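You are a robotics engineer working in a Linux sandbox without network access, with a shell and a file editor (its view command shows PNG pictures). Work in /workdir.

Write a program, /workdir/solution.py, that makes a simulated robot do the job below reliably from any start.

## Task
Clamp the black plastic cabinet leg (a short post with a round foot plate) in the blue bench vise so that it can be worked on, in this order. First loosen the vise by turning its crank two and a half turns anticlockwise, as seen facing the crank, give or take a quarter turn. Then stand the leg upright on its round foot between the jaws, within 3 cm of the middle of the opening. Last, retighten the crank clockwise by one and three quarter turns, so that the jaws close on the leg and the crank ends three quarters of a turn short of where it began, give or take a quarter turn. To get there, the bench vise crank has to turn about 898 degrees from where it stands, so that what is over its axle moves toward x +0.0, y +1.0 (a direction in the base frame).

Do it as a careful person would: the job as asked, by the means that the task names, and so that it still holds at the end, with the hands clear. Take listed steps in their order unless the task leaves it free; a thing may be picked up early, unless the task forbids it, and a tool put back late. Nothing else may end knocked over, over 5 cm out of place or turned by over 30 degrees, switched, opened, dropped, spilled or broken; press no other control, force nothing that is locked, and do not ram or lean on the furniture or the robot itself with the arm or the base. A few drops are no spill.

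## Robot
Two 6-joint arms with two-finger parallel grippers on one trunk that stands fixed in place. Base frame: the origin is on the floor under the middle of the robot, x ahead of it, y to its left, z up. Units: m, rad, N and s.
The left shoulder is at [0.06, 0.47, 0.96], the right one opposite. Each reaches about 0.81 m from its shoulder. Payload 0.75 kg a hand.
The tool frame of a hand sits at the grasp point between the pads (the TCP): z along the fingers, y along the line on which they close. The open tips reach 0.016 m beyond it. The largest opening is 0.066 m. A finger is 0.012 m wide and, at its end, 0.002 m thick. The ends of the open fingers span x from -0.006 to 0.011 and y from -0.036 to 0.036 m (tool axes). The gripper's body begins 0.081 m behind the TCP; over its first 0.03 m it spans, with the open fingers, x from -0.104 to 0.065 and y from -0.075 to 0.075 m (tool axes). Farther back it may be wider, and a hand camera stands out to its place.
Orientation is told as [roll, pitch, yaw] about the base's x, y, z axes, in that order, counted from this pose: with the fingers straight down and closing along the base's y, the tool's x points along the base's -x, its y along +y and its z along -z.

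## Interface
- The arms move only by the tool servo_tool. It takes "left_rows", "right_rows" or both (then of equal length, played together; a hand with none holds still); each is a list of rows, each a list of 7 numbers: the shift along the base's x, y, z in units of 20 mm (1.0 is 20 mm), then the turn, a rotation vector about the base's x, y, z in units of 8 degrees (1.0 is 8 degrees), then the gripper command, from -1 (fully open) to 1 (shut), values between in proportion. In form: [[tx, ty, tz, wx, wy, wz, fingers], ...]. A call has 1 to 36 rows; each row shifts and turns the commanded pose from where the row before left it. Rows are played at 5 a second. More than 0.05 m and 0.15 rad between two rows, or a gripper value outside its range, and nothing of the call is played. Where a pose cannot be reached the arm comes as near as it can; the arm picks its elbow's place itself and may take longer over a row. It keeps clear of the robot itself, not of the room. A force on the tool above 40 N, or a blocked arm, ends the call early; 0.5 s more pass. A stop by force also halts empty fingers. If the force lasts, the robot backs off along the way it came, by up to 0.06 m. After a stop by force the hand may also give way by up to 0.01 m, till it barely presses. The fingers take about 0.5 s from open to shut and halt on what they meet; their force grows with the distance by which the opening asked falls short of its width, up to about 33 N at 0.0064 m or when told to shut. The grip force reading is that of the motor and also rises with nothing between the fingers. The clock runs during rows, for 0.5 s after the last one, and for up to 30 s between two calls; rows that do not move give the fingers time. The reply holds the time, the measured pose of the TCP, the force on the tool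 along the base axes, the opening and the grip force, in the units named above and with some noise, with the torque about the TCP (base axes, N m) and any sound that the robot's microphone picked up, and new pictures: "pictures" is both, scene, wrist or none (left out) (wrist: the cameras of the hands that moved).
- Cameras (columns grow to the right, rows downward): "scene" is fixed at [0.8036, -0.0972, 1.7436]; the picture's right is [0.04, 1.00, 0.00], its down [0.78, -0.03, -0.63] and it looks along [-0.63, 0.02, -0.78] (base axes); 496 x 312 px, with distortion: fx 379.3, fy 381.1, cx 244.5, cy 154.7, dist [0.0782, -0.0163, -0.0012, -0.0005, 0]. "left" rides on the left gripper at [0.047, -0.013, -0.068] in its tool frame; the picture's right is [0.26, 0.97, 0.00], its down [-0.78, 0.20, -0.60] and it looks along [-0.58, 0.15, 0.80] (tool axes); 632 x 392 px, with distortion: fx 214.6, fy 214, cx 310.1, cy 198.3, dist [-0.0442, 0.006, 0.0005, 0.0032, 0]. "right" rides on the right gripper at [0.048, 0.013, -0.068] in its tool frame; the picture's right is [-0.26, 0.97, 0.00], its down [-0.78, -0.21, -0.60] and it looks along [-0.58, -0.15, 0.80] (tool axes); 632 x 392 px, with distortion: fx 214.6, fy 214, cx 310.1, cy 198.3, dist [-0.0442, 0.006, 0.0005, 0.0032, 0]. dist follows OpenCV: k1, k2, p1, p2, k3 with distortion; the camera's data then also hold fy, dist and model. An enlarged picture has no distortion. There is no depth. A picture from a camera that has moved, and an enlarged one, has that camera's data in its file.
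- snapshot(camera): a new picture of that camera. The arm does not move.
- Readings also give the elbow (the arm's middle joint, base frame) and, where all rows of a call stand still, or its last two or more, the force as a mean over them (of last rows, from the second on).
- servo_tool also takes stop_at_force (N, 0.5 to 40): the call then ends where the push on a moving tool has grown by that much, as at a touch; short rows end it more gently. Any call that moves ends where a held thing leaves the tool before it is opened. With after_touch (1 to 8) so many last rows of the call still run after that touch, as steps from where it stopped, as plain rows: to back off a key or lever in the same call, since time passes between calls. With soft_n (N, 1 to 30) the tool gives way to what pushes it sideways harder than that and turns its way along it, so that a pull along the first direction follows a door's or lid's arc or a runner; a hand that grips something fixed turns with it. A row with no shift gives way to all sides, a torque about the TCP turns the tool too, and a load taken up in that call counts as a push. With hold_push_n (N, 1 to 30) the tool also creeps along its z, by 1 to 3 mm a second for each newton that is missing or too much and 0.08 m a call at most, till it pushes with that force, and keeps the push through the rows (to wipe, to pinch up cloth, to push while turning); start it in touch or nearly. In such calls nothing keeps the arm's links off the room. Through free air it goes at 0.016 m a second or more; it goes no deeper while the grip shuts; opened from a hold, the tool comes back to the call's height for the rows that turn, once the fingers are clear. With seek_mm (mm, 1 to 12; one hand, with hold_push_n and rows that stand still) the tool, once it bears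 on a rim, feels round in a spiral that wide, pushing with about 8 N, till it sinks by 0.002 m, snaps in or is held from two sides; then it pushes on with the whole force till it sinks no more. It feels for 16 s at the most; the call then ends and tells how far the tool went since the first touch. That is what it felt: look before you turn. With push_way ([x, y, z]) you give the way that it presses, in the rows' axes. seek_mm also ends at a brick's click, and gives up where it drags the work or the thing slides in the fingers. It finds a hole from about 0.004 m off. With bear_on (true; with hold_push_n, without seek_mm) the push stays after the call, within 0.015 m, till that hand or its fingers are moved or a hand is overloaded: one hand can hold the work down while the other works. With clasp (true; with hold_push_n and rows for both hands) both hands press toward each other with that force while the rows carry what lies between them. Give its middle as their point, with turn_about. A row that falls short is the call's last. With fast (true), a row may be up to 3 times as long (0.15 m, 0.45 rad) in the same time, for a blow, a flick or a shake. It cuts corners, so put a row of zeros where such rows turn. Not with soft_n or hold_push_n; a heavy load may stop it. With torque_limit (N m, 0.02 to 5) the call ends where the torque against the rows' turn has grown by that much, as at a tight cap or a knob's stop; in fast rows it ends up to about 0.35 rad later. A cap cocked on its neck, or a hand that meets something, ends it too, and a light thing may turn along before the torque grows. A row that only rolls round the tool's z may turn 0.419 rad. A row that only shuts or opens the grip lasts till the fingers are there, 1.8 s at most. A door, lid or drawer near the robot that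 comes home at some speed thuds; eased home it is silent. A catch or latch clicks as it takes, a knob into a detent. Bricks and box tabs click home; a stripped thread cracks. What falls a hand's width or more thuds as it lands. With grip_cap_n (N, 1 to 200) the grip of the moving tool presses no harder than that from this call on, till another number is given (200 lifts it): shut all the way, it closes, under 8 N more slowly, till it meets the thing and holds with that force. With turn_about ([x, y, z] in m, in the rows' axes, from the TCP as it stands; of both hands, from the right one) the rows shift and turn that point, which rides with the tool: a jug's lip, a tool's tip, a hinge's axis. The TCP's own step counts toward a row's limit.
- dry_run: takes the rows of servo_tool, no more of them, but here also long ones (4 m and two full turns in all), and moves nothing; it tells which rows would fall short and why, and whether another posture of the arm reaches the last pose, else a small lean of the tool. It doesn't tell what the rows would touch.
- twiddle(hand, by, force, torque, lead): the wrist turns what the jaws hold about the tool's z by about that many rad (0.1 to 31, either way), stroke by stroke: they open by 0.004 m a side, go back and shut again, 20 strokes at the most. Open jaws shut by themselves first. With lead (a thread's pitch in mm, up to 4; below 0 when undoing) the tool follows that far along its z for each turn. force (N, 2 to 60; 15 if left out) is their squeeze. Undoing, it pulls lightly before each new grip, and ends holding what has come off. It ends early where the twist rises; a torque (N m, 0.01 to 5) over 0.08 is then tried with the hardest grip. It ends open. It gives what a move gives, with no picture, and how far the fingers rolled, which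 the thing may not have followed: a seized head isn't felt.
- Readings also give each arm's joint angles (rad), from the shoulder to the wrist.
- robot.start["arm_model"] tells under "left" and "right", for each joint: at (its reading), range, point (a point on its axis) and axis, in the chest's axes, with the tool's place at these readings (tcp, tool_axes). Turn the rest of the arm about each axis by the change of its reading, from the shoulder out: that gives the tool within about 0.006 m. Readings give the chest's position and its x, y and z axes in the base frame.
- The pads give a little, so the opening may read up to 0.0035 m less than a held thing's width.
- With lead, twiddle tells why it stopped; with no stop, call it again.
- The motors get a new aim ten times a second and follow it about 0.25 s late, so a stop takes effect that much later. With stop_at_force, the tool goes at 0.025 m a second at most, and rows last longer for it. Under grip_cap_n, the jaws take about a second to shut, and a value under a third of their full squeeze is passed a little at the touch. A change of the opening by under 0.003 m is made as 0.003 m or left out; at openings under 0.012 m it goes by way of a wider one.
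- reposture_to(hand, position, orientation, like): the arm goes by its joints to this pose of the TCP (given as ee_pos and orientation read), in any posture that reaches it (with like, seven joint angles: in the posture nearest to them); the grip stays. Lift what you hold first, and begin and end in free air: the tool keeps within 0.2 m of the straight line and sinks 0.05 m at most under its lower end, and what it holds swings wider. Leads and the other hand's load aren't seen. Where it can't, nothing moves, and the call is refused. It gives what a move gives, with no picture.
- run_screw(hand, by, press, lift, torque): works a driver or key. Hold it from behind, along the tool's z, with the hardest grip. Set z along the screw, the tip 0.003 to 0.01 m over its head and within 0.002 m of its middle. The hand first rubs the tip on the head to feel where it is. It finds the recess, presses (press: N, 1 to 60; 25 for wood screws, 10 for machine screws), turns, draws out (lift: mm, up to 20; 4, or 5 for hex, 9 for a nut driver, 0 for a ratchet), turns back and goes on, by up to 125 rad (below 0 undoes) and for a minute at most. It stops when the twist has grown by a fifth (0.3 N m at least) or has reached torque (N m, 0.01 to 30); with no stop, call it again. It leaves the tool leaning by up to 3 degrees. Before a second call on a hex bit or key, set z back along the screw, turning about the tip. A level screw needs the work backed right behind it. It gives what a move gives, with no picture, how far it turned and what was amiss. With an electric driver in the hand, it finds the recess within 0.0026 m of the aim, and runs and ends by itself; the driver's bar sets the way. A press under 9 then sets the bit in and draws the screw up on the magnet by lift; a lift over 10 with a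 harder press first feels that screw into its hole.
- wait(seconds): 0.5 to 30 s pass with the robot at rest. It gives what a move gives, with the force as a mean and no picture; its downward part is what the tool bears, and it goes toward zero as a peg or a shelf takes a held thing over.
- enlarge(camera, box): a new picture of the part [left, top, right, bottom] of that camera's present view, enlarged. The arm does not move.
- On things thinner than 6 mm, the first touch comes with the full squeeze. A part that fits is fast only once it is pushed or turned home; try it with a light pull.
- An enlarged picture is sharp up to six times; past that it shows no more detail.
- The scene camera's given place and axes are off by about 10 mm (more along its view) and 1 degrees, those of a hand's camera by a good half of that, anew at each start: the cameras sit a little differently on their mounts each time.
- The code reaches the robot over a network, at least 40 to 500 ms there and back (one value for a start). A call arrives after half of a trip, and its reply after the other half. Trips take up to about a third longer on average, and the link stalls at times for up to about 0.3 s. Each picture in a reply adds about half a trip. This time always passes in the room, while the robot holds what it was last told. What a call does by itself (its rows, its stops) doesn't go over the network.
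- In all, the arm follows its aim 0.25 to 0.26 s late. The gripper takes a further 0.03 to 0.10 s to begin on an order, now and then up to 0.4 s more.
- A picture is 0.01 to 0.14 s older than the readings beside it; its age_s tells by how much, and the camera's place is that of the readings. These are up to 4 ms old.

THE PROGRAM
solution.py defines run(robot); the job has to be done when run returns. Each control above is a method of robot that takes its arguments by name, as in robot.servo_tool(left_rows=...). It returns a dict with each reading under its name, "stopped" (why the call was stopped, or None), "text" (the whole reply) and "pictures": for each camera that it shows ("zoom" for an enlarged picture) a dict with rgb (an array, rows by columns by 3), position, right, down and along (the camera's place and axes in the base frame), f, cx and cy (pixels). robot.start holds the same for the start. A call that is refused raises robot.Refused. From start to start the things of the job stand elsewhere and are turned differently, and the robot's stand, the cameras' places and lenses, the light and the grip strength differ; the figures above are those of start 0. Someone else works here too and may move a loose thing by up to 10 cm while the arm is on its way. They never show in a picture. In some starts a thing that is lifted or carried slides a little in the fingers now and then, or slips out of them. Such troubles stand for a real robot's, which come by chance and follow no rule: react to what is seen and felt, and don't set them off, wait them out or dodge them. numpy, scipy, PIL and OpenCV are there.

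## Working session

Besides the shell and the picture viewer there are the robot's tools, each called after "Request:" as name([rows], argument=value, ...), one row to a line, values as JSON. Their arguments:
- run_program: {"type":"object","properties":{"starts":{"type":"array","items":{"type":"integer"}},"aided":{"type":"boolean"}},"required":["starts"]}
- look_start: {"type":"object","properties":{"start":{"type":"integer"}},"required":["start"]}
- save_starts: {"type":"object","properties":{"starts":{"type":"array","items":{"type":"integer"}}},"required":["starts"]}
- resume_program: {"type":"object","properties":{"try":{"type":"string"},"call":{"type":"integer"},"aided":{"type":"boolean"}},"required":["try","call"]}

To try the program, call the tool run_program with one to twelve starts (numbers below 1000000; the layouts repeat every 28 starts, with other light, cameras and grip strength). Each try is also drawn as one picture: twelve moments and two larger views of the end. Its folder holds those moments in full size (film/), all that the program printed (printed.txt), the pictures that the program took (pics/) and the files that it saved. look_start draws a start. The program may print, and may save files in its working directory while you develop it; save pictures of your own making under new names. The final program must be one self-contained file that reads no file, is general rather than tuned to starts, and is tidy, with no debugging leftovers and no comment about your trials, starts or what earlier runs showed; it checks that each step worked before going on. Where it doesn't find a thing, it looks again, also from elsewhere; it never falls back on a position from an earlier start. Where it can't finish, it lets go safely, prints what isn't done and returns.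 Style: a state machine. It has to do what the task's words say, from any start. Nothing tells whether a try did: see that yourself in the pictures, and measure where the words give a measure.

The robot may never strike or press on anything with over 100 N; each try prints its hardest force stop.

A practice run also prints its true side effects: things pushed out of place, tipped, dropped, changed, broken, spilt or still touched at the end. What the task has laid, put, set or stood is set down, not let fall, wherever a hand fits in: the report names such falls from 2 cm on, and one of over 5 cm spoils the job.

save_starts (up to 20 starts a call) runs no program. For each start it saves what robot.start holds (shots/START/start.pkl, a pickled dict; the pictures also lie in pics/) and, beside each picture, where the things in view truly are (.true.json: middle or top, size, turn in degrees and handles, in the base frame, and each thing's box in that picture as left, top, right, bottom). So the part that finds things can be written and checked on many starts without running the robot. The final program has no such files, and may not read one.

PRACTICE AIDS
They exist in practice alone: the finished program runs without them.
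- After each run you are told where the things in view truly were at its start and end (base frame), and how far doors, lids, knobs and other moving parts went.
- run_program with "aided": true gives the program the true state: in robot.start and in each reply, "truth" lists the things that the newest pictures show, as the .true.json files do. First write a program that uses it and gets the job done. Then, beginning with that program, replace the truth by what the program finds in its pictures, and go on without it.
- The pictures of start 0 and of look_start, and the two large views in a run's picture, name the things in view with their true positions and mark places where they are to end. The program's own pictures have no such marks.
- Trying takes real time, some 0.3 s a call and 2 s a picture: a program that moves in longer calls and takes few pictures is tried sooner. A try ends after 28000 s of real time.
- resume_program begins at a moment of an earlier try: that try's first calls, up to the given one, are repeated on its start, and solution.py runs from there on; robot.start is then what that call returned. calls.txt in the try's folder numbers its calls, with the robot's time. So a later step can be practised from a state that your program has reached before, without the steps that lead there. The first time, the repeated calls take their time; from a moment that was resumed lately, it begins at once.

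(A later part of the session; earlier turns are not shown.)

```bash
cd /workdir; ls; ls dev runs; cat dev/base.py; cat dev/p1_vision.py
```

```text
dev
pics
runs
shots
solution.py
start0
v
dev:
F1.pkl
P1.json
ba0.py
ba1.py
base.py
dbg.py
e1.py
e2.py
e3.py
e4.py
e5.py
f0.py
f1.py
f2.py
mont.py
p1_vision.py
p2_find.py
t1.py
t2.py
vis0.py

runs:
002_start1
004_start8
005_start8
006_start8
007_start18
007_start23
007_start3
007_start7
007_start8
007_start9
008_start2
008_start3
008_start6
import numpy as np, cv2, pickle
from scipy.spatial.transform import Rotation as Rot
R0 = np.diag([-1.0, 1.0, -1.0])
def rot_of(rpy): return Rot.from_euler('xyz', rpy).as_matrix() @ R0
def rpy_of(R): return Rot.from_matrix(R @ R0.T).as_euler('xyz')
def tool(tilt, yaw, roll=0.0):
    return Rot.from_euler('z', yaw, degrees=True).as_matrix() @ Rot.from_euler('y', -tilt, degrees=True).as_matrix() @ R0 @ Rot.from_euler('z', roll, degrees=True).as_matrix()
LOG=[]
class Arm:
    def __init__(s, robot, hand='left'):
        s.r=robot; s.h=hand; s.last=robot.start; s.g=-1.0
        s.cp=s.p.copy(); s.cR=s.R.copy()
    @property
    def p(s): return np.array(s.last[s.h+'_ee_pos'])
    @property
    def R(s): return rot_of(s.last[s.h+'_orientation'])
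    def rows(s, rows, **kw):
        s.last=s.r.servo_tool(**{s.h+'_rows':[list(map(float,r)) for r in rows]}, **kw)
        LOG.append(s.last)
        return s.last
    def go(s, p, R=None, g=None, step=0.03, astep=0.13, rel='cmd', **kw):
        p=np.array(p,float)
        p0,R0_=(s.cp,s.cR) if rel=='cmd' else (s.p,s.R)
        if R is None: R=R0_
        if g is not None: s.g=g
        d=p-p0; w=Rot.from_matrix(R@R0_.T).as_rotvec()
        n=int(max(1,np.ceil(np.linalg.norm(d)/step),np.ceil(np.linalg.norm(w)/astep)))
        row=list(d/n/0.02)+list(np.degrees(w)/n/8)+[s.g]
        while n>0:
            k=min(n,36); s.rows([row]*k, **kw); n-=k
        s.cp=p; s.cR=R
        e=Rot.from_matrix(s.R@R.T).as_rotvec()
        print('go',p.round(3),'err',((s.p-p)*1000).round(1),np.degrees(e).round(1),'F',s.last[s.h+'_wrist_force'],'q',s.last[s.h+'_joint angles'],'t',s.last['clock'],s.last['stopped'])
        return s.last
"""Loosen a bench vise, stand a cabinet leg between its jaws and retighten it.

The vise, the leg and the fingers are known shapes. Their outlines are fitted to the
pictures, which tells where the fingertips truly are relative to the work.
Units are metres and radians unless a name says otherwise.
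"""
import itertools
from collections import namedtuple

import cv2
import numpy as np
from scipy.spatial import ConvexHull
from scipy.spatial.transform import Rotation

DEG = np.pi / 180
TURN = 2 * np.pi
X, Y, Z = np.eye(3)

# The vise's frame lies on the bench under the middle of the fixed jaw's face, with x along
# the screw, away from the crank. Crank angles count from straight up, anticlockwise as seen
# facing the crank.
BENCH_Z = 0.88
SLIDE_TOP = 0.060
JAW_TOP = 0.110
JAW_HALF_WIDTH = 0.065
AXLE_HEIGHT = 0.050
CRANK_RADIUS = 0.080
CRANK_FACE = -0.180          # the crank arm's outer face, from the moving jaw's face
HANDLE_LENGTH = 0.070
HANDLE_RADIUS = 0.0118
SCREW_LEAD = 0.006

LEG_HEIGHT = 0.095
FOOT_RADIUS = 0.026
HEAD_RADIUS = 0.020
HEAD_BOTTOM = 0.074


# ------------------------------------------------------------------------------- geometry

def rot(vector):
    return Rotation.from_rotvec(vector).as_matrix()


def rotvec(matrix):
    return Rotation.from_matrix(matrix).as_rotvec()


def unit(vector):
    return vector / np.linalg.norm(vector)


def wrap(angle):
    return (angle + np.pi) % TURN - np.pi


def grid(*axes):
    return np.array(list(itertools.product(*axes)), float)


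def span(half, step):
    return np.arange(-half, half + step / 2, step)


# --------------------------------------------------------------------------------- shapes
# A shape is a list of convex parts. The kind of a part says how its edge looks.

Part = namedtuple("Part", "kind points")


def block(x0, x1, half_width, z0, z1, rounding=0.0):
    """A box, symmetric in y, with rounded edges; the sizes are in millimetres."""
    r = rounding
    corners = grid((x0 + r, x1 - r), (r - half_width, half_width - r), (z0 + r, z1 - r))
    if r:
        fan = np.array([unit(d) for d in grid(*[range(4)] * 3) if d.sum() == 3])
        corners = (corners[:, None] + r * grid(*[(-1, 1)] * 3)[:, None] * fan).reshape(-1, 3)
    return corners / 1000


def turned(profile, axis=2, sides=20):
    """A solid of revolution from (place along the axis, radius) pairs in millimetres."""
    a = np.arange(sides) * TURN / sides
    rings = [np.c_[r * np.cos(a), r * np.sin(a), np.full(sides, h)] for h, r in profile]
    return np.roll(np.vstack(rings), axis + 1, axis=1) / 1000


def moved(shape, rotation=np.eye(3), shift=np.zeros(3)):
    return [Part(kind, points @ rotation.T + shift) for kind, points in shape]


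VISE_BODY = [
    Part("blue", block(-129.4, 70.6, 79.7, 0, 19.8, 5.8)),
    Part("blue", block(-119.2, 10, 34.6, 0, 60.3, 3.8)),
    Part("blue", block(1, 50.4, 64.6, 60, 110, 9.4)),
    Part("blue", block(5, 51, 41.6, 0, 80, 12.4)),
    Part("steel", block(0, 7.3, 65.3, 88.4, 110.4)),
    Part("steel", block(16, 49.3, 39.5, 100, 110.6)),
] + [Part("steel", turned([(12, 7), (24.7, 7)], sides=8) + [x, y, 0])
     for x in (-0.1044, 0.0455) for y in (-0.06, 0.06)]
VISE_JAW = [
    Part("blue", block(-35, -1, 64.5, 60, 110, 9)),
    Part("blue", block(-70, -10, 29.4, 45, 89.6, 16.3)),
    Part("steel", block(-7.3, 0, 65.3, 88.4, 110.4)),
]
CRANK = [
    Part("plain", turned([(-160, 9.5), (-40, 9.5)], axis=0)),
    Part("steel", turned([(-181.8, 13.9), (-157.5, 13.9)], axis=0)),
    Part("steel", block(-179.8, -171, 8.7, -19.5, 89.5)),
    Part("dark", turned([(-249.8, 11.8), (-179.8, 11.8)], axis=0) + CRANK_RADIUS * Z),
]
LEG = [
    Part("dark", turned([(0, 25.9), (7.8, 25.9), (16, 14)])),
    Part("dark", turned([(5, 11.8), (80, 11.8)])),
    Part("dark", turned([(74, 19.9), (95, 19.9)])),
]
FINGER = [
    Part("dark", np.array([[8.5, -0.5, 15], [8.5, 1.3, 15], [-1.1, -0.7, 14.7], [-1.1, 1.1, 14.7],
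                           [18.5, -0.4, -34.5], [18.5, 22.2, -34.5],
                           [-25, 5.9, -52.1], [-25, 28.5, -52.1]]) / 1000),
    Part("dark", turned([(2.4, 9.8), (24.7, 9.8)], axis=1) + [0.0174, 0, -0.0494]),
    Part("plain", block(-20, 19, 12, -64, -50) + 0.014 * Y),
]


def vise_shape(gap, angle):
    crank = moved(CRANK, rot(-angle * X), AXLE_HEIGHT * Z)
    return VISE_BODY + moved(VISE_JAW + crank, shift=-gap * X)


def finger_shape(opening):
    """Both fingers in the tool frame."""
    finger = moved(FINGER, shift=opening / 2 * Y)
    return finger + moved(finger, np.diag([1, -1, 1]))


# ------------------------------------------------------------------------------- pictures

class View:
    """An undistorted picture, with the pose of its camera in the base frame."""

    def __init__(self, picture):
        self.focal = np.array([picture["f"], picture.get("fy", picture["f"])])
        self.centre = np.array([picture["cx"], picture["cy"]])
        rgb = np.ascontiguousarray(picture["rgb"])
        if picture.get("dist") is not None:
            matrix = np.eye(3)
            matrix[:2] = np.c_[np.diag(self.focal), self.centre]
            rgb = cv2.undistort(rgb, matrix, np.array(picture["dist"], float))
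        self.colour = cv2.GaussianBlur(rgb.astype(np.float32), (0, 0), 0.6)
        self.free = np.zeros(rgb.shape[:2], np.float32)
        self.free[4:-4, 4:-4] = 1
        axes = np.stack([picture["right"], picture["down"], picture["along"]], 1)
        self.axes = rot(rotvec(axes))
        self.place = np.array(picture["position"], float)
        self.pivot = self.place

    def project(self, points):
        return points[..., :2] / np.maximum(points[..., 2:], 0.002) * self.focal + self.centre

    def rays(self, pixels):
        return np.c_[(pixels - self.centre) / self.focal, np.ones(len(pixels))]

    def relative(self, shape, origin, error=np.zeros(3)):
        """A shape at origin in camera axes, if the camera is truly turned by error."""
        turn = rot(error)
        axes, place = turn @ self.axes, self.pivot + turn @ (self.place - self.pivot)
        return moved(shape, axes.T, axes.T @ (origin - place))

    def cover(self, shape, margin):
        """Leave out the pixels that a shape, given in camera axes, hides."""
        mask = np.zeros(self.free.shape, np.uint8)
        for _, points in shape:
            cv2.fillConvexPoly(mask, cv2.convexHull(self.project(points).astype(np.int32)), 1)
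        self.free[cv2.dilate(mask, np.ones((2 * margin + 1,) * 2, np.uint8)) > 0] = 0


def sample(image, pixels):
    if not pixels.size:
        return np.zeros(pixels.shape[:-1] + image.shape[2:])
    pixels = np.clip(pixels, -10, 5000).astype(np.float32)
    return cv2.remap(image, pixels[..., 0], pixels[..., 1], cv2.INTER_LINEAR)


def first_hit(solids, rays):
    """For each ray from the camera, the number of the first solid that it meets, or -1."""
    nearest, index = np.full(len(rays), np.inf), np.full(len(rays), -1)
    for i, planes in enumerate(solids):
        slope = rays @ planes[:, :3].T + 1e-12
        depth = -planes[:, 3] / slope
        enter = np.where(slope < 0, depth, -np.inf).max(1)
        leave = np.where(slope > 0, depth, np.inf).min(1)
        hit = (enter < leave) & (enter > 0) & (enter < nearest)
        nearest[hit], index[hit] = enter[hit], i
    return index


class Outline:
    """Points along those edges of a shape that show against something of another kind."""

    def __init__(self, view, shape, step=4.0, clearance=2.0):
        rows, first = [np.zeros((0, 8))], 0
        for i, (kind, points) in enumerate(shape):
            if kind != "plain" and points[:, 2].min() > 0.004:
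                pixels = view.project(points)
                a = ConvexHull(pixels).vertices
                b = np.roll(a, -1)
                edge = pixels[b] - pixels[a]
                length = np.linalg.norm(edge, axis=1)
                ends = np.r_[0, np.cumsum(length)]
                along = np.arange(step / 2, ends[-1], step)
                k = np.searchsorted(ends, along) - 1
                t = (along - ends[k]) / length[k]
                near, far = t * points[a[k], 2], (1 - t) * points[b[k], 2]
                rows.append(np.c_[np.full(len(k), i), first + a[k], first + b[k], near / (near + far),
                                  pixels[a[k]] + t[:, None] * edge[k],
                                  edge[k, ::-1] * [1, -1] / length[k, None]])
            first += len(points)
        rows = np.vstack(rows)
        size = np.array(view.free.shape[::-1])
        rows = rows[(abs(rows[:, 4:6] - size / 2) < size).all(1)]
        solids = [ConvexHull(points).equations for _, points in shape]
        inner = first_hit(solids, view.rays(rows[:, 4:6] - 0.3 * rows[:, 6:]))
        outer = first_hit(solids, view.rays(rows[:, 4:6] + clearance * rows[:, 6:]))
        kinds = np.array([kind for kind, _ in shape] + ["none"])
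        keep = (inner == rows[:, 0]) & (kinds[inner] != kinds[outer]) & (kinds[outer] != "plain")
        rows = rows[keep]
        self.part, self.a, self.b = rows[:, :3].astype(int).T
        self.t, self.pixels, self.normals = rows[:, 3:4], rows[:, 4:6], rows[:, 6:]
        self.inner, self.outer = kinds[inner[keep]], kinds[outer[keep]]

    def points(self, shape):
        corners = np.vstack([points for _, points in shape])
        return corners[self.a] * (1 - self.t) + corners[self.b] * self.t

    def slopes(self, build, state, which):
        """How the points move with each of the named numbers of the state."""
        points = self.points(build(state))
        return points, np.array([(self.points(build(state + 1e-5 * d)) - points) / 1e-5
                                 for d in np.eye(len(state))[which]])

    def contrast(self, inside, outside):
        """From -1 to 1: how well the colours on both sides suit each edge (the last axis)."""
        def blueness(c):
            return (c[..., 2] - c[..., 0]) / (c[..., 2] + c[..., 0] + 20)
        bluer = (blueness(inside) - blueness(outside)) / 0.18
        level = outside.sum(-1) + inside.sum(-1) + 60
        darker = (outside.sum(-1) - inside.sum(-1)) / level / 0.22
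        score = np.where(self.inner == "blue", bluer, abs(outside - inside).sum(-1) / level / 0.3)
        score = np.where(self.outer == "blue", -bluer, score)
        dark = np.where(self.outer == "blue", np.maximum(darker, -bluer), darker)
        return np.clip(np.where(self.inner == "dark", dark, score), -1, 1)


def sweep(view, build, state, which, shifts, blur=2.0, step=6.0):
    """Try many shifts of some numbers of the state; return the best state and its score."""
    outline = Outline(view, build(state), step, 2 * blur)
    if len(outline.t) < 8:
        return state, 0.0
    points, slopes = outline.slopes(build, state, which)
    pixels = view.project(points + np.tensordot(shifts, slopes, 1))
    colour = cv2.GaussianBlur(view.colour, (0, 0), blur)
    side = 1.3 * blur * outline.normals
    free = sample(view.free, pixels - side) * sample(view.free, pixels + side)
    score = outline.contrast(sample(colour, pixels - side), sample(colour, pixels + side))
    scores = (score * free).sum(1) / np.maximum(free.sum(1), 0.6 * len(points))
    best = state.copy()
    best[which] += shifts[scores.argmax()]
    return best, scores.max()


def nearest_edges(view, outline, reach):
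    """Along each normal: the distance to the most fitting edge, and a weight for it."""
    s = span(reach + 2, 0.5)
    pixels = outline.pixels + s[:, None, None] * outline.normals
    colour, free = sample(view.colour, pixels), sample(view.free, pixels) > 0.99
    slope = np.linalg.norm(colour[5:-3] - colour[3:-5], axis=2)
    suits = outline.contrast(colour[:-8], colour[8:]).clip(0, 1) * (free[:-8] & free[8:])
    s = s[4:-4]
    score = np.sqrt(slope) * suits * np.exp(-0.5 * (s[:, None] / reach) ** 2)
    j, n = score[1:-1].argmax(0) + 1, np.arange(len(outline.t))
    for _ in range(3):
        j = j + (slope[j + 1, n] > slope[j, n]) - (slope[j - 1, n] > slope[j, n])
        j = j.clip(1, len(s) - 2)
    before, peak, after = slope[j - 1, n], slope[j, n], slope[j + 1, n]
    fine = (0.5 * (before - after) / np.minimum(before - 2 * peak + after, -1e-6)).clip(-1, 1)
    return s[j] + 0.5 * fine, suits[j, n] * (peak / 10).clip(0, 1), free[len(free) // 2]


class Fit(namedtuple("Fit", "state sigma part hits")):
    """A fitted state, its uncertainty, and which outline points lie on an edge."""

    def support(self, parts=None, least=25):
        hits = self.hits if parts is None else self.hits[np.isin(self.part, parts)]
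        return hits.sum() / max(len(hits), least)


def refine(view, build, state, prior, sigma, reaches=(8, 6, 4, 3, 2)):
    """Pull the outline of build(state) onto the picture's edges. Sigma 0 holds a number."""
    state, sigma = np.array(state, float), np.array(sigma, float)
    which = np.flatnonzero(sigma)
    stiffness, left = np.diag(sigma[which] ** -2.0), sigma.copy()
    for reach in reaches:
        outline = Outline(view, build(state))
        if len(outline.t) < 8:
            return Fit(state, sigma, np.zeros(0, int), np.zeros(0, bool))
        distance, weight, free = nearest_edges(view, outline, reach)
        points, slopes = outline.slopes(build, state, which)
        flow = (view.project(points + 1e-5 * slopes) - view.project(points)) / 1e-5
        jacobian = (flow * outline.normals).sum(-1).T
        change = np.zeros(len(which))
        for _ in range(6):
            miss = distance - jacobian @ change
            w = 0.3 * weight / (1 + (miss / (0.35 * reach)) ** 2) ** 2
            normal = jacobian.T @ (jacobian * w[:, None]) + stiffness
            pull = jacobian.T @ (w * distance) + stiffness @ (prior - state)[which]
            change = np.linalg.solve(normal, pull)
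        state[which] += change
        left[which] = np.sqrt(np.diag(np.linalg.inv(normal)))
    hits = (abs(miss) < 1.2) & (weight > 0.25)
    return Fit(state, left, outline.part[free], hits[free])
```

```bash
cd /workdir; cat dev/p2_find.py; echo ------; cat dev/dbg.py; echo -----; cat dev/t1.py; echo -----; cat dev/t2.py; echo ----; cat dev/e5.py
```

```text
# ------------------------------------------------------------------------- finding things
# A fitted state begins with the thing's origin and the turn by which the camera's true axes
# differ from those read. For a hand camera that turn is about the TCP, so the origin is the
# reading at which the fingertips would truly meet it.

ORIGIN, ERROR = slice(0, 3), slice(3, 6)
YAW, GAP, ANGLE = 6, 7, 8
AXIS_PITCH, AXIS_YAW = 6, 7
BENCH_AREA = ((0.25, 0.85), (-0.6, 0.6))
VISE_PARTS = range(len(VISE_BODY + VISE_JAW))
JAW_PARTS = range(len(VISE_BODY), len(VISE_PARTS))
CRANK_PARTS = range(len(VISE_PARTS) + 2, len(VISE_PARTS) + len(CRANK))

Mount = namedtuple("Mount", "axes place")


def fit_mount(view, tcp, tool_axes, opening):
    """Where the hand camera really sits in the tool frame, from how the fingers show."""
    axes, place = tool_axes.T @ view.axes, tool_axes.T @ (view.place - tcp)

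    def build(state):
        true_axes = rot(state[ERROR]) @ axes
        return moved(finger_shape(opening), true_axes.T, -true_axes.T @ (place + state[ORIGIN]))

    shifts = grid(*[span(0.018, 0.002)] * 3)
    state, _ = sweep(view, build, np.zeros(6), [0, 1, 2], shifts, blur=4, step=12)
    fit = refine(view, build, state, np.zeros(6), [0.006] * 3 + [0.005] * 3, (12, 8, 6, 4, 3, 2))
    return Mount(rot(fit.state[ERROR]) @ axes, place + fit.state[ORIGIN]), fit.support()


def vise_builder(view, parts=slice(None)):
    def build(state):
        shape = moved(vise_shape(state[GAP], state[ANGLE])[parts], rot(state[YAW] * Z))
        return view.relative(shape, state[ORIGIN], state[ERROR])
    return build


def leg_axes(state):
    """The leg's frame: z runs from the foot to the head."""
    return rot(state[AXIS_YAW] * Z) @ rot(state[AXIS_PITCH] * Y)


def leg_builder(view):
    return lambda state: view.relative(moved(LEG, leg_axes(state)), state[ORIGIN], state[ERROR])


def scan_bench(view, build, states, size, count, area=BENCH_AREA):
    """The best few places on the bench for a thing about that size, posed like one of states."""
    found = []
    (x0, x1), (y0, y1) = area
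    for x, y in grid(np.arange(x0 + 0.05, x1, 0.1), np.arange(y0 + 0.05, y1, 0.1)):
        middle = (np.array([x, y, BENCH_Z]) - view.place) @ view.axes
        pixel = view.project(middle) / view.free.shape[::-1]
        if middle[2] < 0.08 or abs(pixel - 0.5).max() > 0.6:
            continue
        blur = np.clip(0.004 * view.focal[0] / middle[2], 1.2, 4.0)
        shifts = grid(*[span(0.06, size / 20)] * 2)
        for state in states:
            found.append(sweep(view, build, np.r_[x, y, state[2:]], [0, 1], shifts, blur, 2 * blur))
    found.sort(key=lambda item: -item[1])
    best = []
    for state, _ in found:
        if all(np.linalg.norm(state[:2] - other[:2]) > size / 3 for other in best):
            best.append(state)
    return best[:count]


def scan_for_vise(view, error_sigma):
    """The vise anywhere on the bench, or None."""
    build = vise_builder(view, slice(len(VISE_PARTS)))
    guess = np.r_[0, 0, BENCH_Z, np.zeros(4), 0.05, 0]
    sigma = [0.03, 0.03, 0.012] + [error_sigma] * 3 + [0.3, 0.02, 0]
    fits = []
    for state in scan_bench(view, build, [guess], 0.16, 3):
        shifts = grid(span(0.015, 0.005), span(0.015, 0.005), span(0.02, 0.01), span(0.3, 0.1))
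        best, _ = sweep(view, build, state, [0, 1, 2, YAW], shifts)
        fits.append(refine(view, build, best, state, sigma, (10, 8, 6, 4, 3, 2, 2)))
    best = max(fits, key=lambda fit: fit.support(least=90), default=None)
    return best if best and best.support(least=90) > 0.5 else None


def track_vise(view, state, slack, gap_slack=0.002, angle_slack=0.0):
    """Refit the vise in a hand camera's picture; slack is how far off its origin may be."""
    parts = slice(None) if angle_slack else slice(len(VISE_PARTS))
    build = vise_builder(view, parts)
    sigma = [slack] * 3 + [3 * DEG] * 3 + [0, gap_slack, angle_slack]
    distance = np.linalg.norm(state[ORIGIN] + JAW_TOP * Z - view.place)
    blur = np.clip(0.3 * slack * view.focal[0] / distance, 2.5, 5)
    shifts = grid(*[span(2, 0.5)] * 3) * slack
    best, _ = sweep(view, build, state, [0, 1, 2], shifts, blur, 10)
    best, _ = sweep(view, build, best, [3, 4, 5], grid(*[span(4 * DEG, DEG)] * 3), blur, 10)
    fits = [refine(view, build, start, state, sigma, (14, 10, 7, 5, 3, 2, 2))
            for start in (state, best)]
    return max(fits, key=lambda fit: fit.hits.sum())


def find_crank_angle(view, state):
    """The crank's angle, tried all round, and how well its outline suits the picture."""
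    build = vise_builder(view)
    colour = cv2.GaussianBlur(view.colour, (0, 0), 2.5)
    scores = {}
    for angle in np.arange(-180, 180, 4) * DEG:
        outline = Outline(view, build(np.r_[state[:ANGLE], angle])[CRANK_PARTS[0] - 1:])
        inside, outside = (outline.pixels[None] + side * outline.normals for side in (-3, 3))
        score = outline.contrast(sample(colour, inside), sample(colour, outside))
        free = sample(view.free, inside) * sample(view.free, outside) * (outline.part > 0)
        scores[angle] = (score * free).sum() / (free.sum() + 20)
    angle = max(scores, key=scores.get)
    return angle, scores[angle]
------
import sys,pickle,json,glob; sys.path.insert(0,'/workdir/dev')
import numpy as np,cv2
np.set_printoptions(suppress=True,linewidth=200)
def tr(rep,name):
    for t in rep.get('truth',[]):
        if t['name']==name: return t
def shot(i):
    s=pickle.load(open(f'/workdir/shots/{i}/start.pkl','rb')); s['truth']=json.load(open(f'/workdir/shots/{i}/pics/000_scene.true.json'))['things']; return s
def draw(V,view,shape,z=1,txt=''):
    im=cv2.resize(view.colour[...,::-1].clip(0,255).astype(np.uint8),None,fx=z,fy=z,interpolation=cv2.INTER_CUBIC)
    fr=cv2.resize(view.free,None,fx=z,fy=z)<0.5; im[fr]=im[fr]*0.6+np.array([40,0,40])
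    if shape:
        o=V.Outline(view,shape,3)
        for u,l in zip(o.pixels,o.inner): cv2.circle(im,tuple(np.round((u+.5)*z-.5).astype(int).tolist()),1 if z>1.5 else 0,{'blue':(0,0,255),'dark':(0,255,255)}.get(l,(0,255,0)),-1)
    cv2.putText(im,txt,(4,im.shape[0]-8),0,0.5,(0,255,0),1)
    return im
def mont(ims,n,out='/workdir/v/a.png',f=1):
    h=max(i.shape[0] for i in ims); w=max(i.shape[1] for i in ims); T=[]
    for i in ims:
        t=np.zeros((h,w,3),np.uint8); t[:i.shape[0],:i.shape[1]]=i; T.append(t)
    while len(T)%n: T.append(np.zeros((h,w,3),np.uint8))
    cv2.imwrite(out,cv2.resize(np.vstack([np.hstack(T[i:i+n]) for i in range(0,len(T),n)]),None,fx=f,fy=f,interpolation=cv2.INTER_AREA))
-----
from dbg import *
import types,time
V=types.ModuleType('V'); exec(open('dev/p1_vision.py').read()+open('dev/p2_find.py').read(),V.__dict__); globals().update({k:v for k,v in V.__dict__.items() if k[0]!='_'})
from base import rot_of
def handview(r,mount,h='left'):
    v=View(r['pictures'][h]); R=rot_of(r[h+'_orientation']); p=np.array(r[h+'_ee_pos'])
    v.axes=R@mount.axes; v.place=p+R@mount.place; v.pivot=p
    v.cover(moved(finger_shape(r[h+'_gripper_width']),mount.axes.T,-mount.axes.T@mount.place),3); return v
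def mnt(s,h='left'): return fit_mount(View(s['pictures'][h]),np.array(s[h+'_ee_pos']),rot_of(s[h+'_orientation']),s[h+'_gripper_width'])
def fmt(f,O): return 'None' if f is None else f"{((f.state[:3]-O)*1000).round(0)} e{np.degrees(f.state[3:6]).round(1)} yaw {np.degrees(f.state[6]):.1f} gap {f.state[7]*1000:.1f} sup {f.support(least=90):.2f} n {len(f.hits)}"
if __name__=='__main__':
  for i in range(int(sys.argv[1]),int(sys.argv[2])):
    s=shot(i); O=np.array(tr(s,'bench vise throat')['top'])+[0.0495,0,-0.06]; t=time.time()
    m,sup=mnt(s); f1=scan_for_vise(View(s['pictures']['scene']),1*DEG); f2=scan_for_vise(handview(s,m),3*DEG)
    print(i,fmt(f1,O),'|',fmt(f2,O),round(time.time()-t))
-----
from t1 import *
for s in (6,3,2):
    L=pickle.load(open(f'runs/008_start{s}/log.pkl','rb')); O=np.array(tr(L[0],'bench vise throat')['top'])+[0.0495,0,-0.06]
    m,sup=mnt(L[0]); st=np.r_[O+[0.01,-0.01,0],0,0,0,0,0.045,-138*DEG]; ims=[]
    for k,r in enumerate([r for r in L if r.get('tag')=='view']):
        v=handview(r,m); f=track_vise(v,st,0.02 if k==0 else 0.008,0.005,0.2 if k>5 else 0); st=f.state
        a,sc=find_crank_angle(v,st)
        print(s,k,fmt(f,O),'sig',(f.sigma[:3]*1000).round(1),np.degrees(f.sigma[3:6]).round(1),'ang',round(np.degrees(st[8]),1),round(np.degrees(a)),round(sc,2))
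----
def tr(rep,name):
    for t in rep.get('truth',[]):
        if t['name']==name: return t
def run(robot):
    import io,contextlib
    a=Arm(robot)
    c=tr(robot.start,'bench vise crank'); piv=np.array(c['pivot']); T=np.array(tr(robot.start,'bench vise throat')['top']); leg=np.array(tr(robot.start,'cabinet leg')['centre'])
    LOG.append(robot.start)
    f=open('out.txt','w')
    with contextlib.redirect_stdout(f):
        for g in (0,1,-1):
            LOG.append(robot.servo_tool(left_rows=[[0]*6+[g]]*4,right_rows=[[0]*6+[g]]*4,pictures='wrist')); LOG[-1]['tag']='fing'
        def look(p,R):
            a.go(p,R); a.rows([[0]*6+[-1]],pictures='wrist'); LOG[-1]['tag']='view'
        look(T+[-0.07,-0.02,0.22],tool(10,-75))
        look(T+[-0.07,0.02,0.20],tool(20,-75))
        look(T+[-0.02,0.02,0.15],tool(25,-75))
        look(T+[0.02,0.0,0.10],tool(30,-75))
        look(T+[0.02,0.0,0.10],tool(45,-60))
        look(T+[-0.02,0.0,0.17],tool(10,0))
        look(piv+[0,0.0,0.2],tool(10,0))
        look(piv+[-0.05,0.0,0.15],tool(35,0))
        look(piv+[-0.06,0.06,0.06],tool(35,0))
        look(piv+[-0.06,-0.06,0.06],tool(35,0))
        look(piv+[-0.06,-0.06,0.0],tool(35,0))
        for tilt in (25,35,45):
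          for dz in (0,-0.012):
            R=tool(tilt,0); w=np.degrees(Rot.from_matrix(R@a.cR.T).as_rotvec())/8
            P=lambda t: piv+[-0.07,0.08*np.sin(t),0.08*np.cos(t)+dz]
            ts=np.radians(np.arange(-90,271,20)); ps=[a.cp]+[P(t) for t in ts]
            rows=[list((ps[i+1]-ps[i])/0.02)+(list(w) if i==0 else [0,0,0])+[-0.2] for i in range(len(ts))]
            r=robot.dry_run(left_rows=[list(map(float,x)) for x in rows]); print(tilt,dz,r['text'])
        print({k:v for k,v in r.items() if k!='truth'})
    f.close()
    pickle.dump(LOG,open('log.pkl','wb'))
```

View /workdir/start0/pics/000_scene.png

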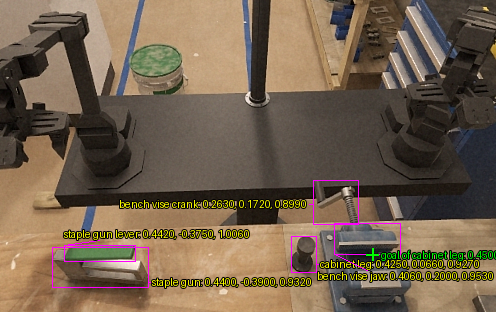

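View /workdir/start0/pics/000_left.png

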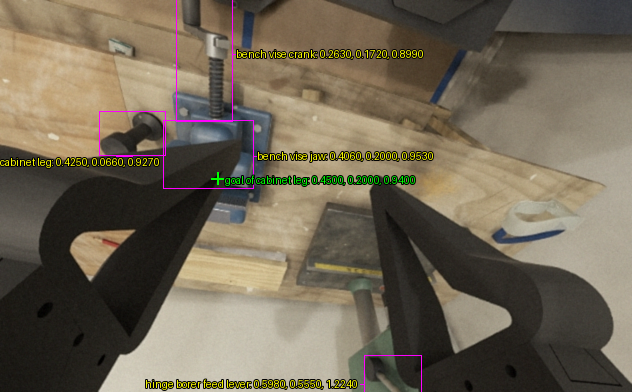

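```bash
cd /workdir; cat dev/e4.py; cat dev/e3.py; cat shots/0/pics/000_scene.true.json | head -c 2500; ls runs/008_start6 runs/006_start8
```

```text
def tr(rep,name):
    for t in rep.get('truth',[]):
        if t['name']==name: return t
def proj(pic,X):
    X=np.atleast_2d(X)-pic['position']; c=np.stack([X@pic['right'],X@pic['down'],X@pic['along']],1)
    return c[:,:2]/c[:,2:]*pic['f']+[pic['cx'],pic['cy']], c[:,2]
def zoom(robot,cam,pic,X,size,tag):
    (u,),d=proj(pic,X); H,W=pic['rgb'].shape[:2]
    h=max(size*pic['f']/d[0]/2,H/12); w=h*W/H
    l=int(np.clip(u[0]-w,0,W-2*w)); t=int(np.clip(u[1]-h,0,H-2*h))
    r=robot.enlarge(camera=cam,box=[l,t,min(W,int(l+2*w)),min(H,int(t+2*h))])
    r['tag']=tag; LOG.append(r)
def run(robot):
    a=Arm(robot)
    c=tr(robot.start,'bench vise crank'); piv=np.array(c['pivot']); th=np.array(tr(robot.start,'bench vise throat')['top']); leg=np.array(tr(robot.start,'cabinet leg')['centre'])
    LOG.append(robot.start)
    a.go([0.3,0.5,1.2],tool(0,0))
    sp=robot.start['pictures']['scene']
    zoom(robot,'scene',sp,th+[0.01,0,-0.01],0.26,'vise')
    zoom(robot,'scene',sp,piv+[-0.02,-0.02,-0.02],0.17,'crank')
    zoom(robot,'scene',sp,leg,0.13,'leg')
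    pickle.dump(LOG,open('log.pkl','wb'))
def tr(rep,name):
    for t in rep.get('truth',[]):
        if t['name']==name: return t
def run(robot):
    a=Arm(robot)
    c=tr(robot.start,'bench vise crank'); piv=np.array(c['pivot']); h=np.array(c['handles'][0])
    R=tool(40,0); z=R[:,2]
    h=h+[-0.01,0,0]
    a.go(h-z*0.06+[0,0,0.15],R)
    a.go(h-z*0.05,R,step=0.02)
    a.go(h+z*0.0,R,step=0.01)
    a.rows([[0,0,0,0,0,0,1]]*4); a.g=1
    th=np.arctan2(h[1]-piv[1],h[2]-piv[2])
    def P(t): return np.array([h[0],piv[1]+0.08*np.sin(t),piv[2]+0.08*np.cos(t)])
    def arc(n,st,g,zoom=False):
        nonlocal th
        rows=[]
        for i in range(n):
            d=P(th+np.radians(st))-P(th); th+=np.radians(st)
            rows.append(list(d/0.02)+[0,0,0,g])
        r=a.rows(rows,pictures='wrist')
        c=tr(r,'bench vise crank')
        print('g',g,'cmd',round(np.degrees(th)),'now',c and round(3378-c['now']-138),'err',((a.p-P(th))*1000).round(1),'h-p',c and ((np.array(c['handles'][0])-a.p)*1000).round(0),'F',r['left_wrist_force'],r['left_gripper_width'],r['left_finger_force'],np.degrees(r['left_orientation']).round(1),r['stopped'])
        if zoom: robot.enlarge(camera='left',box=[260,110,400,230])
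    arc(10,9,1,True)
    arc(2,5,1,True)
    arc(2,5,1,True)
    arc(2,5,1,True)
    for k in range(3): arc(3,5,0.1)
    for k in range(5): arc(3,-5,0.1)
    for k in range(3): arc(3,5,1)
    a.rows([[0,0,0,0,0,0,-1]]*4); a.g=-1
    a.cp=P(th); a.go(P(th)+[0,0,0.05])
    th0=th
    def P2(t): return None
    for k in range(3): arc(3,-5,-1)
    for k in range(3): arc(3,5,-1)
{"time_s": 0.0, "things": [{"name": "bench vise crank", "centre": [0.263, 0.172, 0.899], "handles": [[0.216, 0.146, 0.871]], "moves": "turns", "axis": [1.0, 0.0, 0.0], "pivot": [0.266, 0.2, 0.93], "now": 3378.0, "shut_open": [0.0, 4200.0], "box": [313, 180, 358, 224]}, {"name": "cabinet leg", "centre": [0.425, 0.066, 0.927], "size": [0.052, 0.052, 0.095], "yaw": 96.0, "tilt": 0, "foot_top_z": [0.88, 0.975], "box": [291, 236, 316, 272]}, {"name": "bench vise throat", "top": [0.43, 0.2, 0.94], "size": [0.26, 0.1], "yaw": -90.0}, {"name": "staple gun lever", "centre": [0.442, -0.375, 1.006], "handles": [[0.448, -0.331, 1.02]], "moves": "turns", "axis": [-0.99, 0.14, 0.0], "pivot": [0.432, -0.449, 0.98], "now": -0.0, "shut_open": [0.0, 19.0], "box": [64, 245, 135, 261]}, {"name": "staple gun", "centre": [0.44, -0.39, 0.932], "size": [0.18, 0.026, 0.105], "yaw": -98.0, "tilt": 0, "foot_top_z": [0.88, 0.985], "box": [52, 247, 148, 287]}, {"name": "bench vise jaw", "centre": [0.406, 0.2, 0.953], "moves": "slides", "axis": [1.0, 0.0, 0.0], "now": 0.0563, "shut_open": [0.0, 0.07], "box": [334, 223, 400, 254]}, {"name": "hinge borer feed lever", "centre": [0.598, 0.555, 1.224], "handles": [[0.534, 0.555, 1.269]], "moves": "turns", "axis": [0.0, -1.0, 0.0], "pivot": [0.69, 0.555, 1.16], "now": -0.0, "shut_open": [0.0, 60.0]}, {"name": "stud finder switch", "centre": [0.663, -0.415, 0.916], "handles": [[0.663, -0.415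, 0.919]], "moves": "slides", "axis": [0.98, -0.17, 0.0], "now": 0.0, "shut_open": [0.0, 0.014]}]}runs/006_start8:
calls.txt
film
film.png
pics
printed.txt
solution.py

runs/008_start6:
calls.txt
film
film.png
log.pkl
out.txt
pics
printed.txt
solution.py
```

```bash
cd /workdir; grep -rhiE "short|commanded" runs/*/printed.txt runs/*/out.txt runs/*/calls.txt | cut -c1-420 | sort | uniq | head -20; echo; head -20 runs/006_start8/calls.txt | cut -c1-200; python -c "
import pickle
L=pickle.load(open('runs/008_start6/log.pkl','rb'))
print(L[5]['text'][:1500]); print(L[5].keys())
"; cat runs/006_start8/printed.txt | cut -c1-220 | head -40
```

```text
25 -0.012 left hand would fall short: row 13, 14, 15, 16 (row 13: the arm would meet the robot's body; short by 0.004 m and 0.0 rad; another posture of the arm reaches the last pose)
35 -0.012 left hand would fall short: row 13, 14, 15 (row 13: the arm would meet the robot's body; short by 0.006 m and 0.0 rad; another posture of the arm reaches the last pose)
35 0 left hand would fall short: row 15 (row 15: the arm would meet the robot's body; short by 0.024 m and 0.0 rad; another posture of the arm reaches the last pose)
45 -0.012 left hand would fall short: row 13, 14, 15, 16 (row 13: the arm would meet the robot's body; short by 0.004 m and 0.0 rad; another posture of the arm reaches the last pose)
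6 cmd 177 now 276.4000000000001 err [-4.6 54.6 -8.5] h-p [ 1. -5. 28.] F [10.7, -19.9, -15.5] [0.63, 0.17, 0.35] 0.0157 32.6 [  3.8 -33.5   2.3] stopped in row 5 (left hand): the force on the tool passed its limit at 40 N (the readings are from after the stop); the commanded pose is now the measured one
{'stopped': None, 'text': "left hand would fall short: row 13, 14, 15, 16 (row 13: the arm would meet the robot's body; short by 0.004 m and 0.0 rad; another posture of the arm reaches the last pose)", 'left hand would fall short': "row 13, 14, 15, 16 (row 13: the arm would meet the robot's body; short by 0.004 m and 0.0 rad; another posture of the arm reaches the last pose)", 'pictures': {}}

1 1.9 s servo_tool
2 4.1 s servo_tool
3 5.9 s servo_tool
4 7.7 s servo_tool
5 10.3 s servo_tool
6 10.4 s enlarge
7 11.4 s servo_tool
8 11.6 s enlarge
9 12.6 s servo_tool
10 12.7 s enlarge
11 13.7 s servo_tool
12 13.8 s enlarge
13 15.1 s servo_tool
14 16.3 s servo_tool
15 17.6 s servo_tool
16 18.8 s servo_tool
17 20.0 s servo_tool
18 21.2 s servo_tool
19 22.5 s servo_tool
20 23.7 s servo_tool
clock: 8.6
left_ee_pos: [0.3098, 0.2323, 1.1588]
left_orientation: [-0.012, -0.171, -1.3]
left_wrist_force: [-9.1, 8.5, -11.5]
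left_mean force: [-9.09, 8.81, -11.78]
left_torque: [-0.14, -0.35, 0.1]
left_gripper_width: 0.066
left_finger_force: 0.0
left_joint angles: [0.7, -0.091, 0.0, 1.353, 0.108, 1.745, -0.578]
left_elbow: [0.0841, 0.449, 1.264]
right_ee_pos: [0.3005, -0.4697, 1.1584]
right_orientation: [0.002, 0.007, 0.0]
right_wrist_force: [-2.7, 0.2, -4.3]
right_mean force: [-3.25, 0.81, -3.84]
right_torque: [-0.06, -0.21, -0.02]
right_gripper_width: 0.066
right_finger_force: 0.1
right_joint angles: [-0.002, -0.335, 0.0, 1.583, 0.002, 1.902, -0.002]
right_elbow: [0.017, -0.4702, 1.263]
left joints allow a turn about the tool's z of: [2.443, -3.491]
chest position: [0.0001, 0.0, 0.96]
chest axes: [[1.0, 0.0, 0.0], [0.0, 1.0, 0.0], [0.0, 0.0, 1.0]]
dict_keys(['stopped', 'text', 'clock', 'left_ee_pos', 'left_orientation', 'left_wrist_force', 'left_mean force', 'left_torque', 'left_gripper_width', 'left_finger_force', 'left_joint angles', 'left_elbow', 'right_ee_pos', 'right_orientation', 'right_wrist_force', 'right_mean force', 'right_torque', 'right_gripper_width', 'right_finger_force', 'right_joint angles', 'right_elbow', "left joints allow a turn about the tool's z of", 'chest position', 'chest axes', 'truth', 'pictures', 'tag'])
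go [0.217 0.196 1.067] err [-0.1  2.1  0. ] [-0.   0.3  0.2] F [-0.9, 2.8, 2.7] q [1.463, -0.271, 0.0, 1.99, -0.702, 1.389, 1.583] t 1.9 None
go [0.224 0.196 0.909] err [-1.8 -0.6  4.4] [-0.6 -0.3 -0.1] F [-1.1, -2.4, 6.7] q [1.45, -0.04, 0.0, 2.323, -0.888, 0.972, 2.016] t 4.1 None
go [0.256 0.196 0.871] err [-2.3  0.1  3.1] [-0.5 -0.4 -0.2] F [-0.7, -4.0, 6.7] q [1.34, 0.082, 0.0, 2.349, -1.031, 0.822, 2.115] t 5.9 None
g 1 cmd -48 now -56 err [ -4.4  -4.  -13.8] h-p [13. -3.  5.] F [2.4, -17.3, -15.4] 0.0204 32.5 [  1.5 -39.4  -1.3] None
g 1 cmd -38 now -46 err [ -4.3  -4.9 -12.6] h-p [13. -3.  5.] F [2.9, -20.9, -10.4] 0.0207 33.1 [  1.2 -39.3  -0.8] None
g 1 cmd -28 now -35 err [ -4.7  -5.3 -10.7] h-p [14. -4.  5.] F [-0.2, -18.6, -7.3] 0.0204 33.0 [  1.1 -39.2  -0.8] None
g 1 cmd -18 now -26 err [ -4.9  -7.3 -10.6] h-p [13. -5.  6.] F [1.0, -22.8, -7.0] 0.0199 32.9 [  0.9 -39.3  -1. ] None
g 0.1 cmd -3 now -13 err [-1.5 -6.9 -1.6] h-p [10. -7. -0.] F [1.3, -18.6, 2.6] 0.0305 2.5 [  0.2 -40.4  -1.2] None
g 0.1 cmd 12 now 3 err [-0.7 -5.2 -1.6] h-p [ 9. -8.  4.] F [2.1, -16.6, 2.8] 0.0302 1.7 [  0.5 -40.5  -1.1] None
g 0.1 cmd 27 now 17 err [-0.6 -4.3  0.1] h-p [ 9. -9.  5.] F [1.9, -16.8, 3.7] 0.0302 1.8 [  0.4 -40.4  -1.1] None
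g 0.1 cmd 12 now 17 err [-0.9  6.2 -2.5] h-p [9. 1. 0.] F [-2.2, 14.8, -6.2] 0.0302 1.5 [  0.7 -40.3  -0.5] None
g 0.1 cmd -3 now 2 err [ 0.5  5.9 -1.9] h-p [8. 1. 2.] F [-0.2, 15.8, -5.1] 0.0302 2.1 [  0.7 -40.3  -0.4] None
g 0.1 cmd -18 now -11 err [ 0.3  7.3 -2.1] h-p [8. 2. 5.] F [-2.9, 16.0, -3.2] 0.0302 1.8 [  0.9 -40.2  -0.4] None
g 0.1 cmd -33 now -25 err [ 0.3  8.1 -0.9] h-p [8. 1. 6.] F [-2.5, 16.0, -0.9] 0.0302 1.8 [  1.1 -40.3  -0.4] None
g 0.1 cmd -48 now -39 err [ 0.5  8.  -0.2] h-p [9. 1. 9.] F [-2.5, 16.2, 0.1] 0.0302 2.0 [  1.  -40.3  -0.5] None
g 1 cmd -33 now -39 err [  0.1  -3.6 -10.8] h-p [ 9. -3.  5.] F [10.3, -20.0, -9.7] 0.0204 32.8 [  1.1 -40.    0. ] None
g 1 cmd -18 now -25 err [-0.3 -5.7 -9.3] h-p [ 8. -4.  5.] F [9.3, -22.9, -9.2] 0.0199 33.0 [  0.9 -39.7  -0.4] None
g 1 cmd -3 now -10 err [-1.1 -6.3 -6.4] h-p [ 9. -3.  5.] F [7.8, -25.2, -3.8] 0.0204 32.5 [  0.6 -40.   -0.7] None
go [0.256 0.246 1.06 ] err [-1.6 -0.3 -9. ] [ 1.8  0.2 -0.4] F [-0.8, -1.6, -10.4] q [1.286, -0.386, 0.0, 2.145, -0.707, 1.262, 1.447] t 30.9 None
g -1 cmd -18 now -9 err [-1.6  4.3 47. ] h-p [ 10.   7. -44.] F [-1.5, 12.4, -5.2] 0.0661 0.0 [  1.  -39.9  -0.8] None
g -1 cmd -33 now -9 err [-1.1  5.1 47.7] h-p [  9.  25. -36.] F [-2.5, 12.2, -5.0] 0.0661 0.0 [  1.1 -39.9  -0.8] None
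g -1 cmd -48 now -10 err [-1.   5.1 49.3] h-p [  9.  41. -24.] F [-2.8, 13.1, -3.8] 0.0661 0.1 [  1.1 -40.1  -0.8] None
g -1 cmd -33 now -10 err [-0.5 -2.9 44.3] h-p [  9.  33. -33.] F [3.1, -11.2, -1.4] 0.0661 0.0 [  1.6 -40.   -1.4] None
g -1 cmd -18 now -10 err [-1.1 -4.5 46.3] h-p [  9.  16. -44.] F [3.3, -13.5, 2.4] 0.0661 0.0 [  1.1 -40.   -1.2] None
g -1 cmd -3 now -10 err [-0.6 -3.9 46.5] h-p [  9.  -6. -47.] F [3.1, -13.6, 3.6] 0.0661 0.1 [  1.1 -40.   -1.1] None
```

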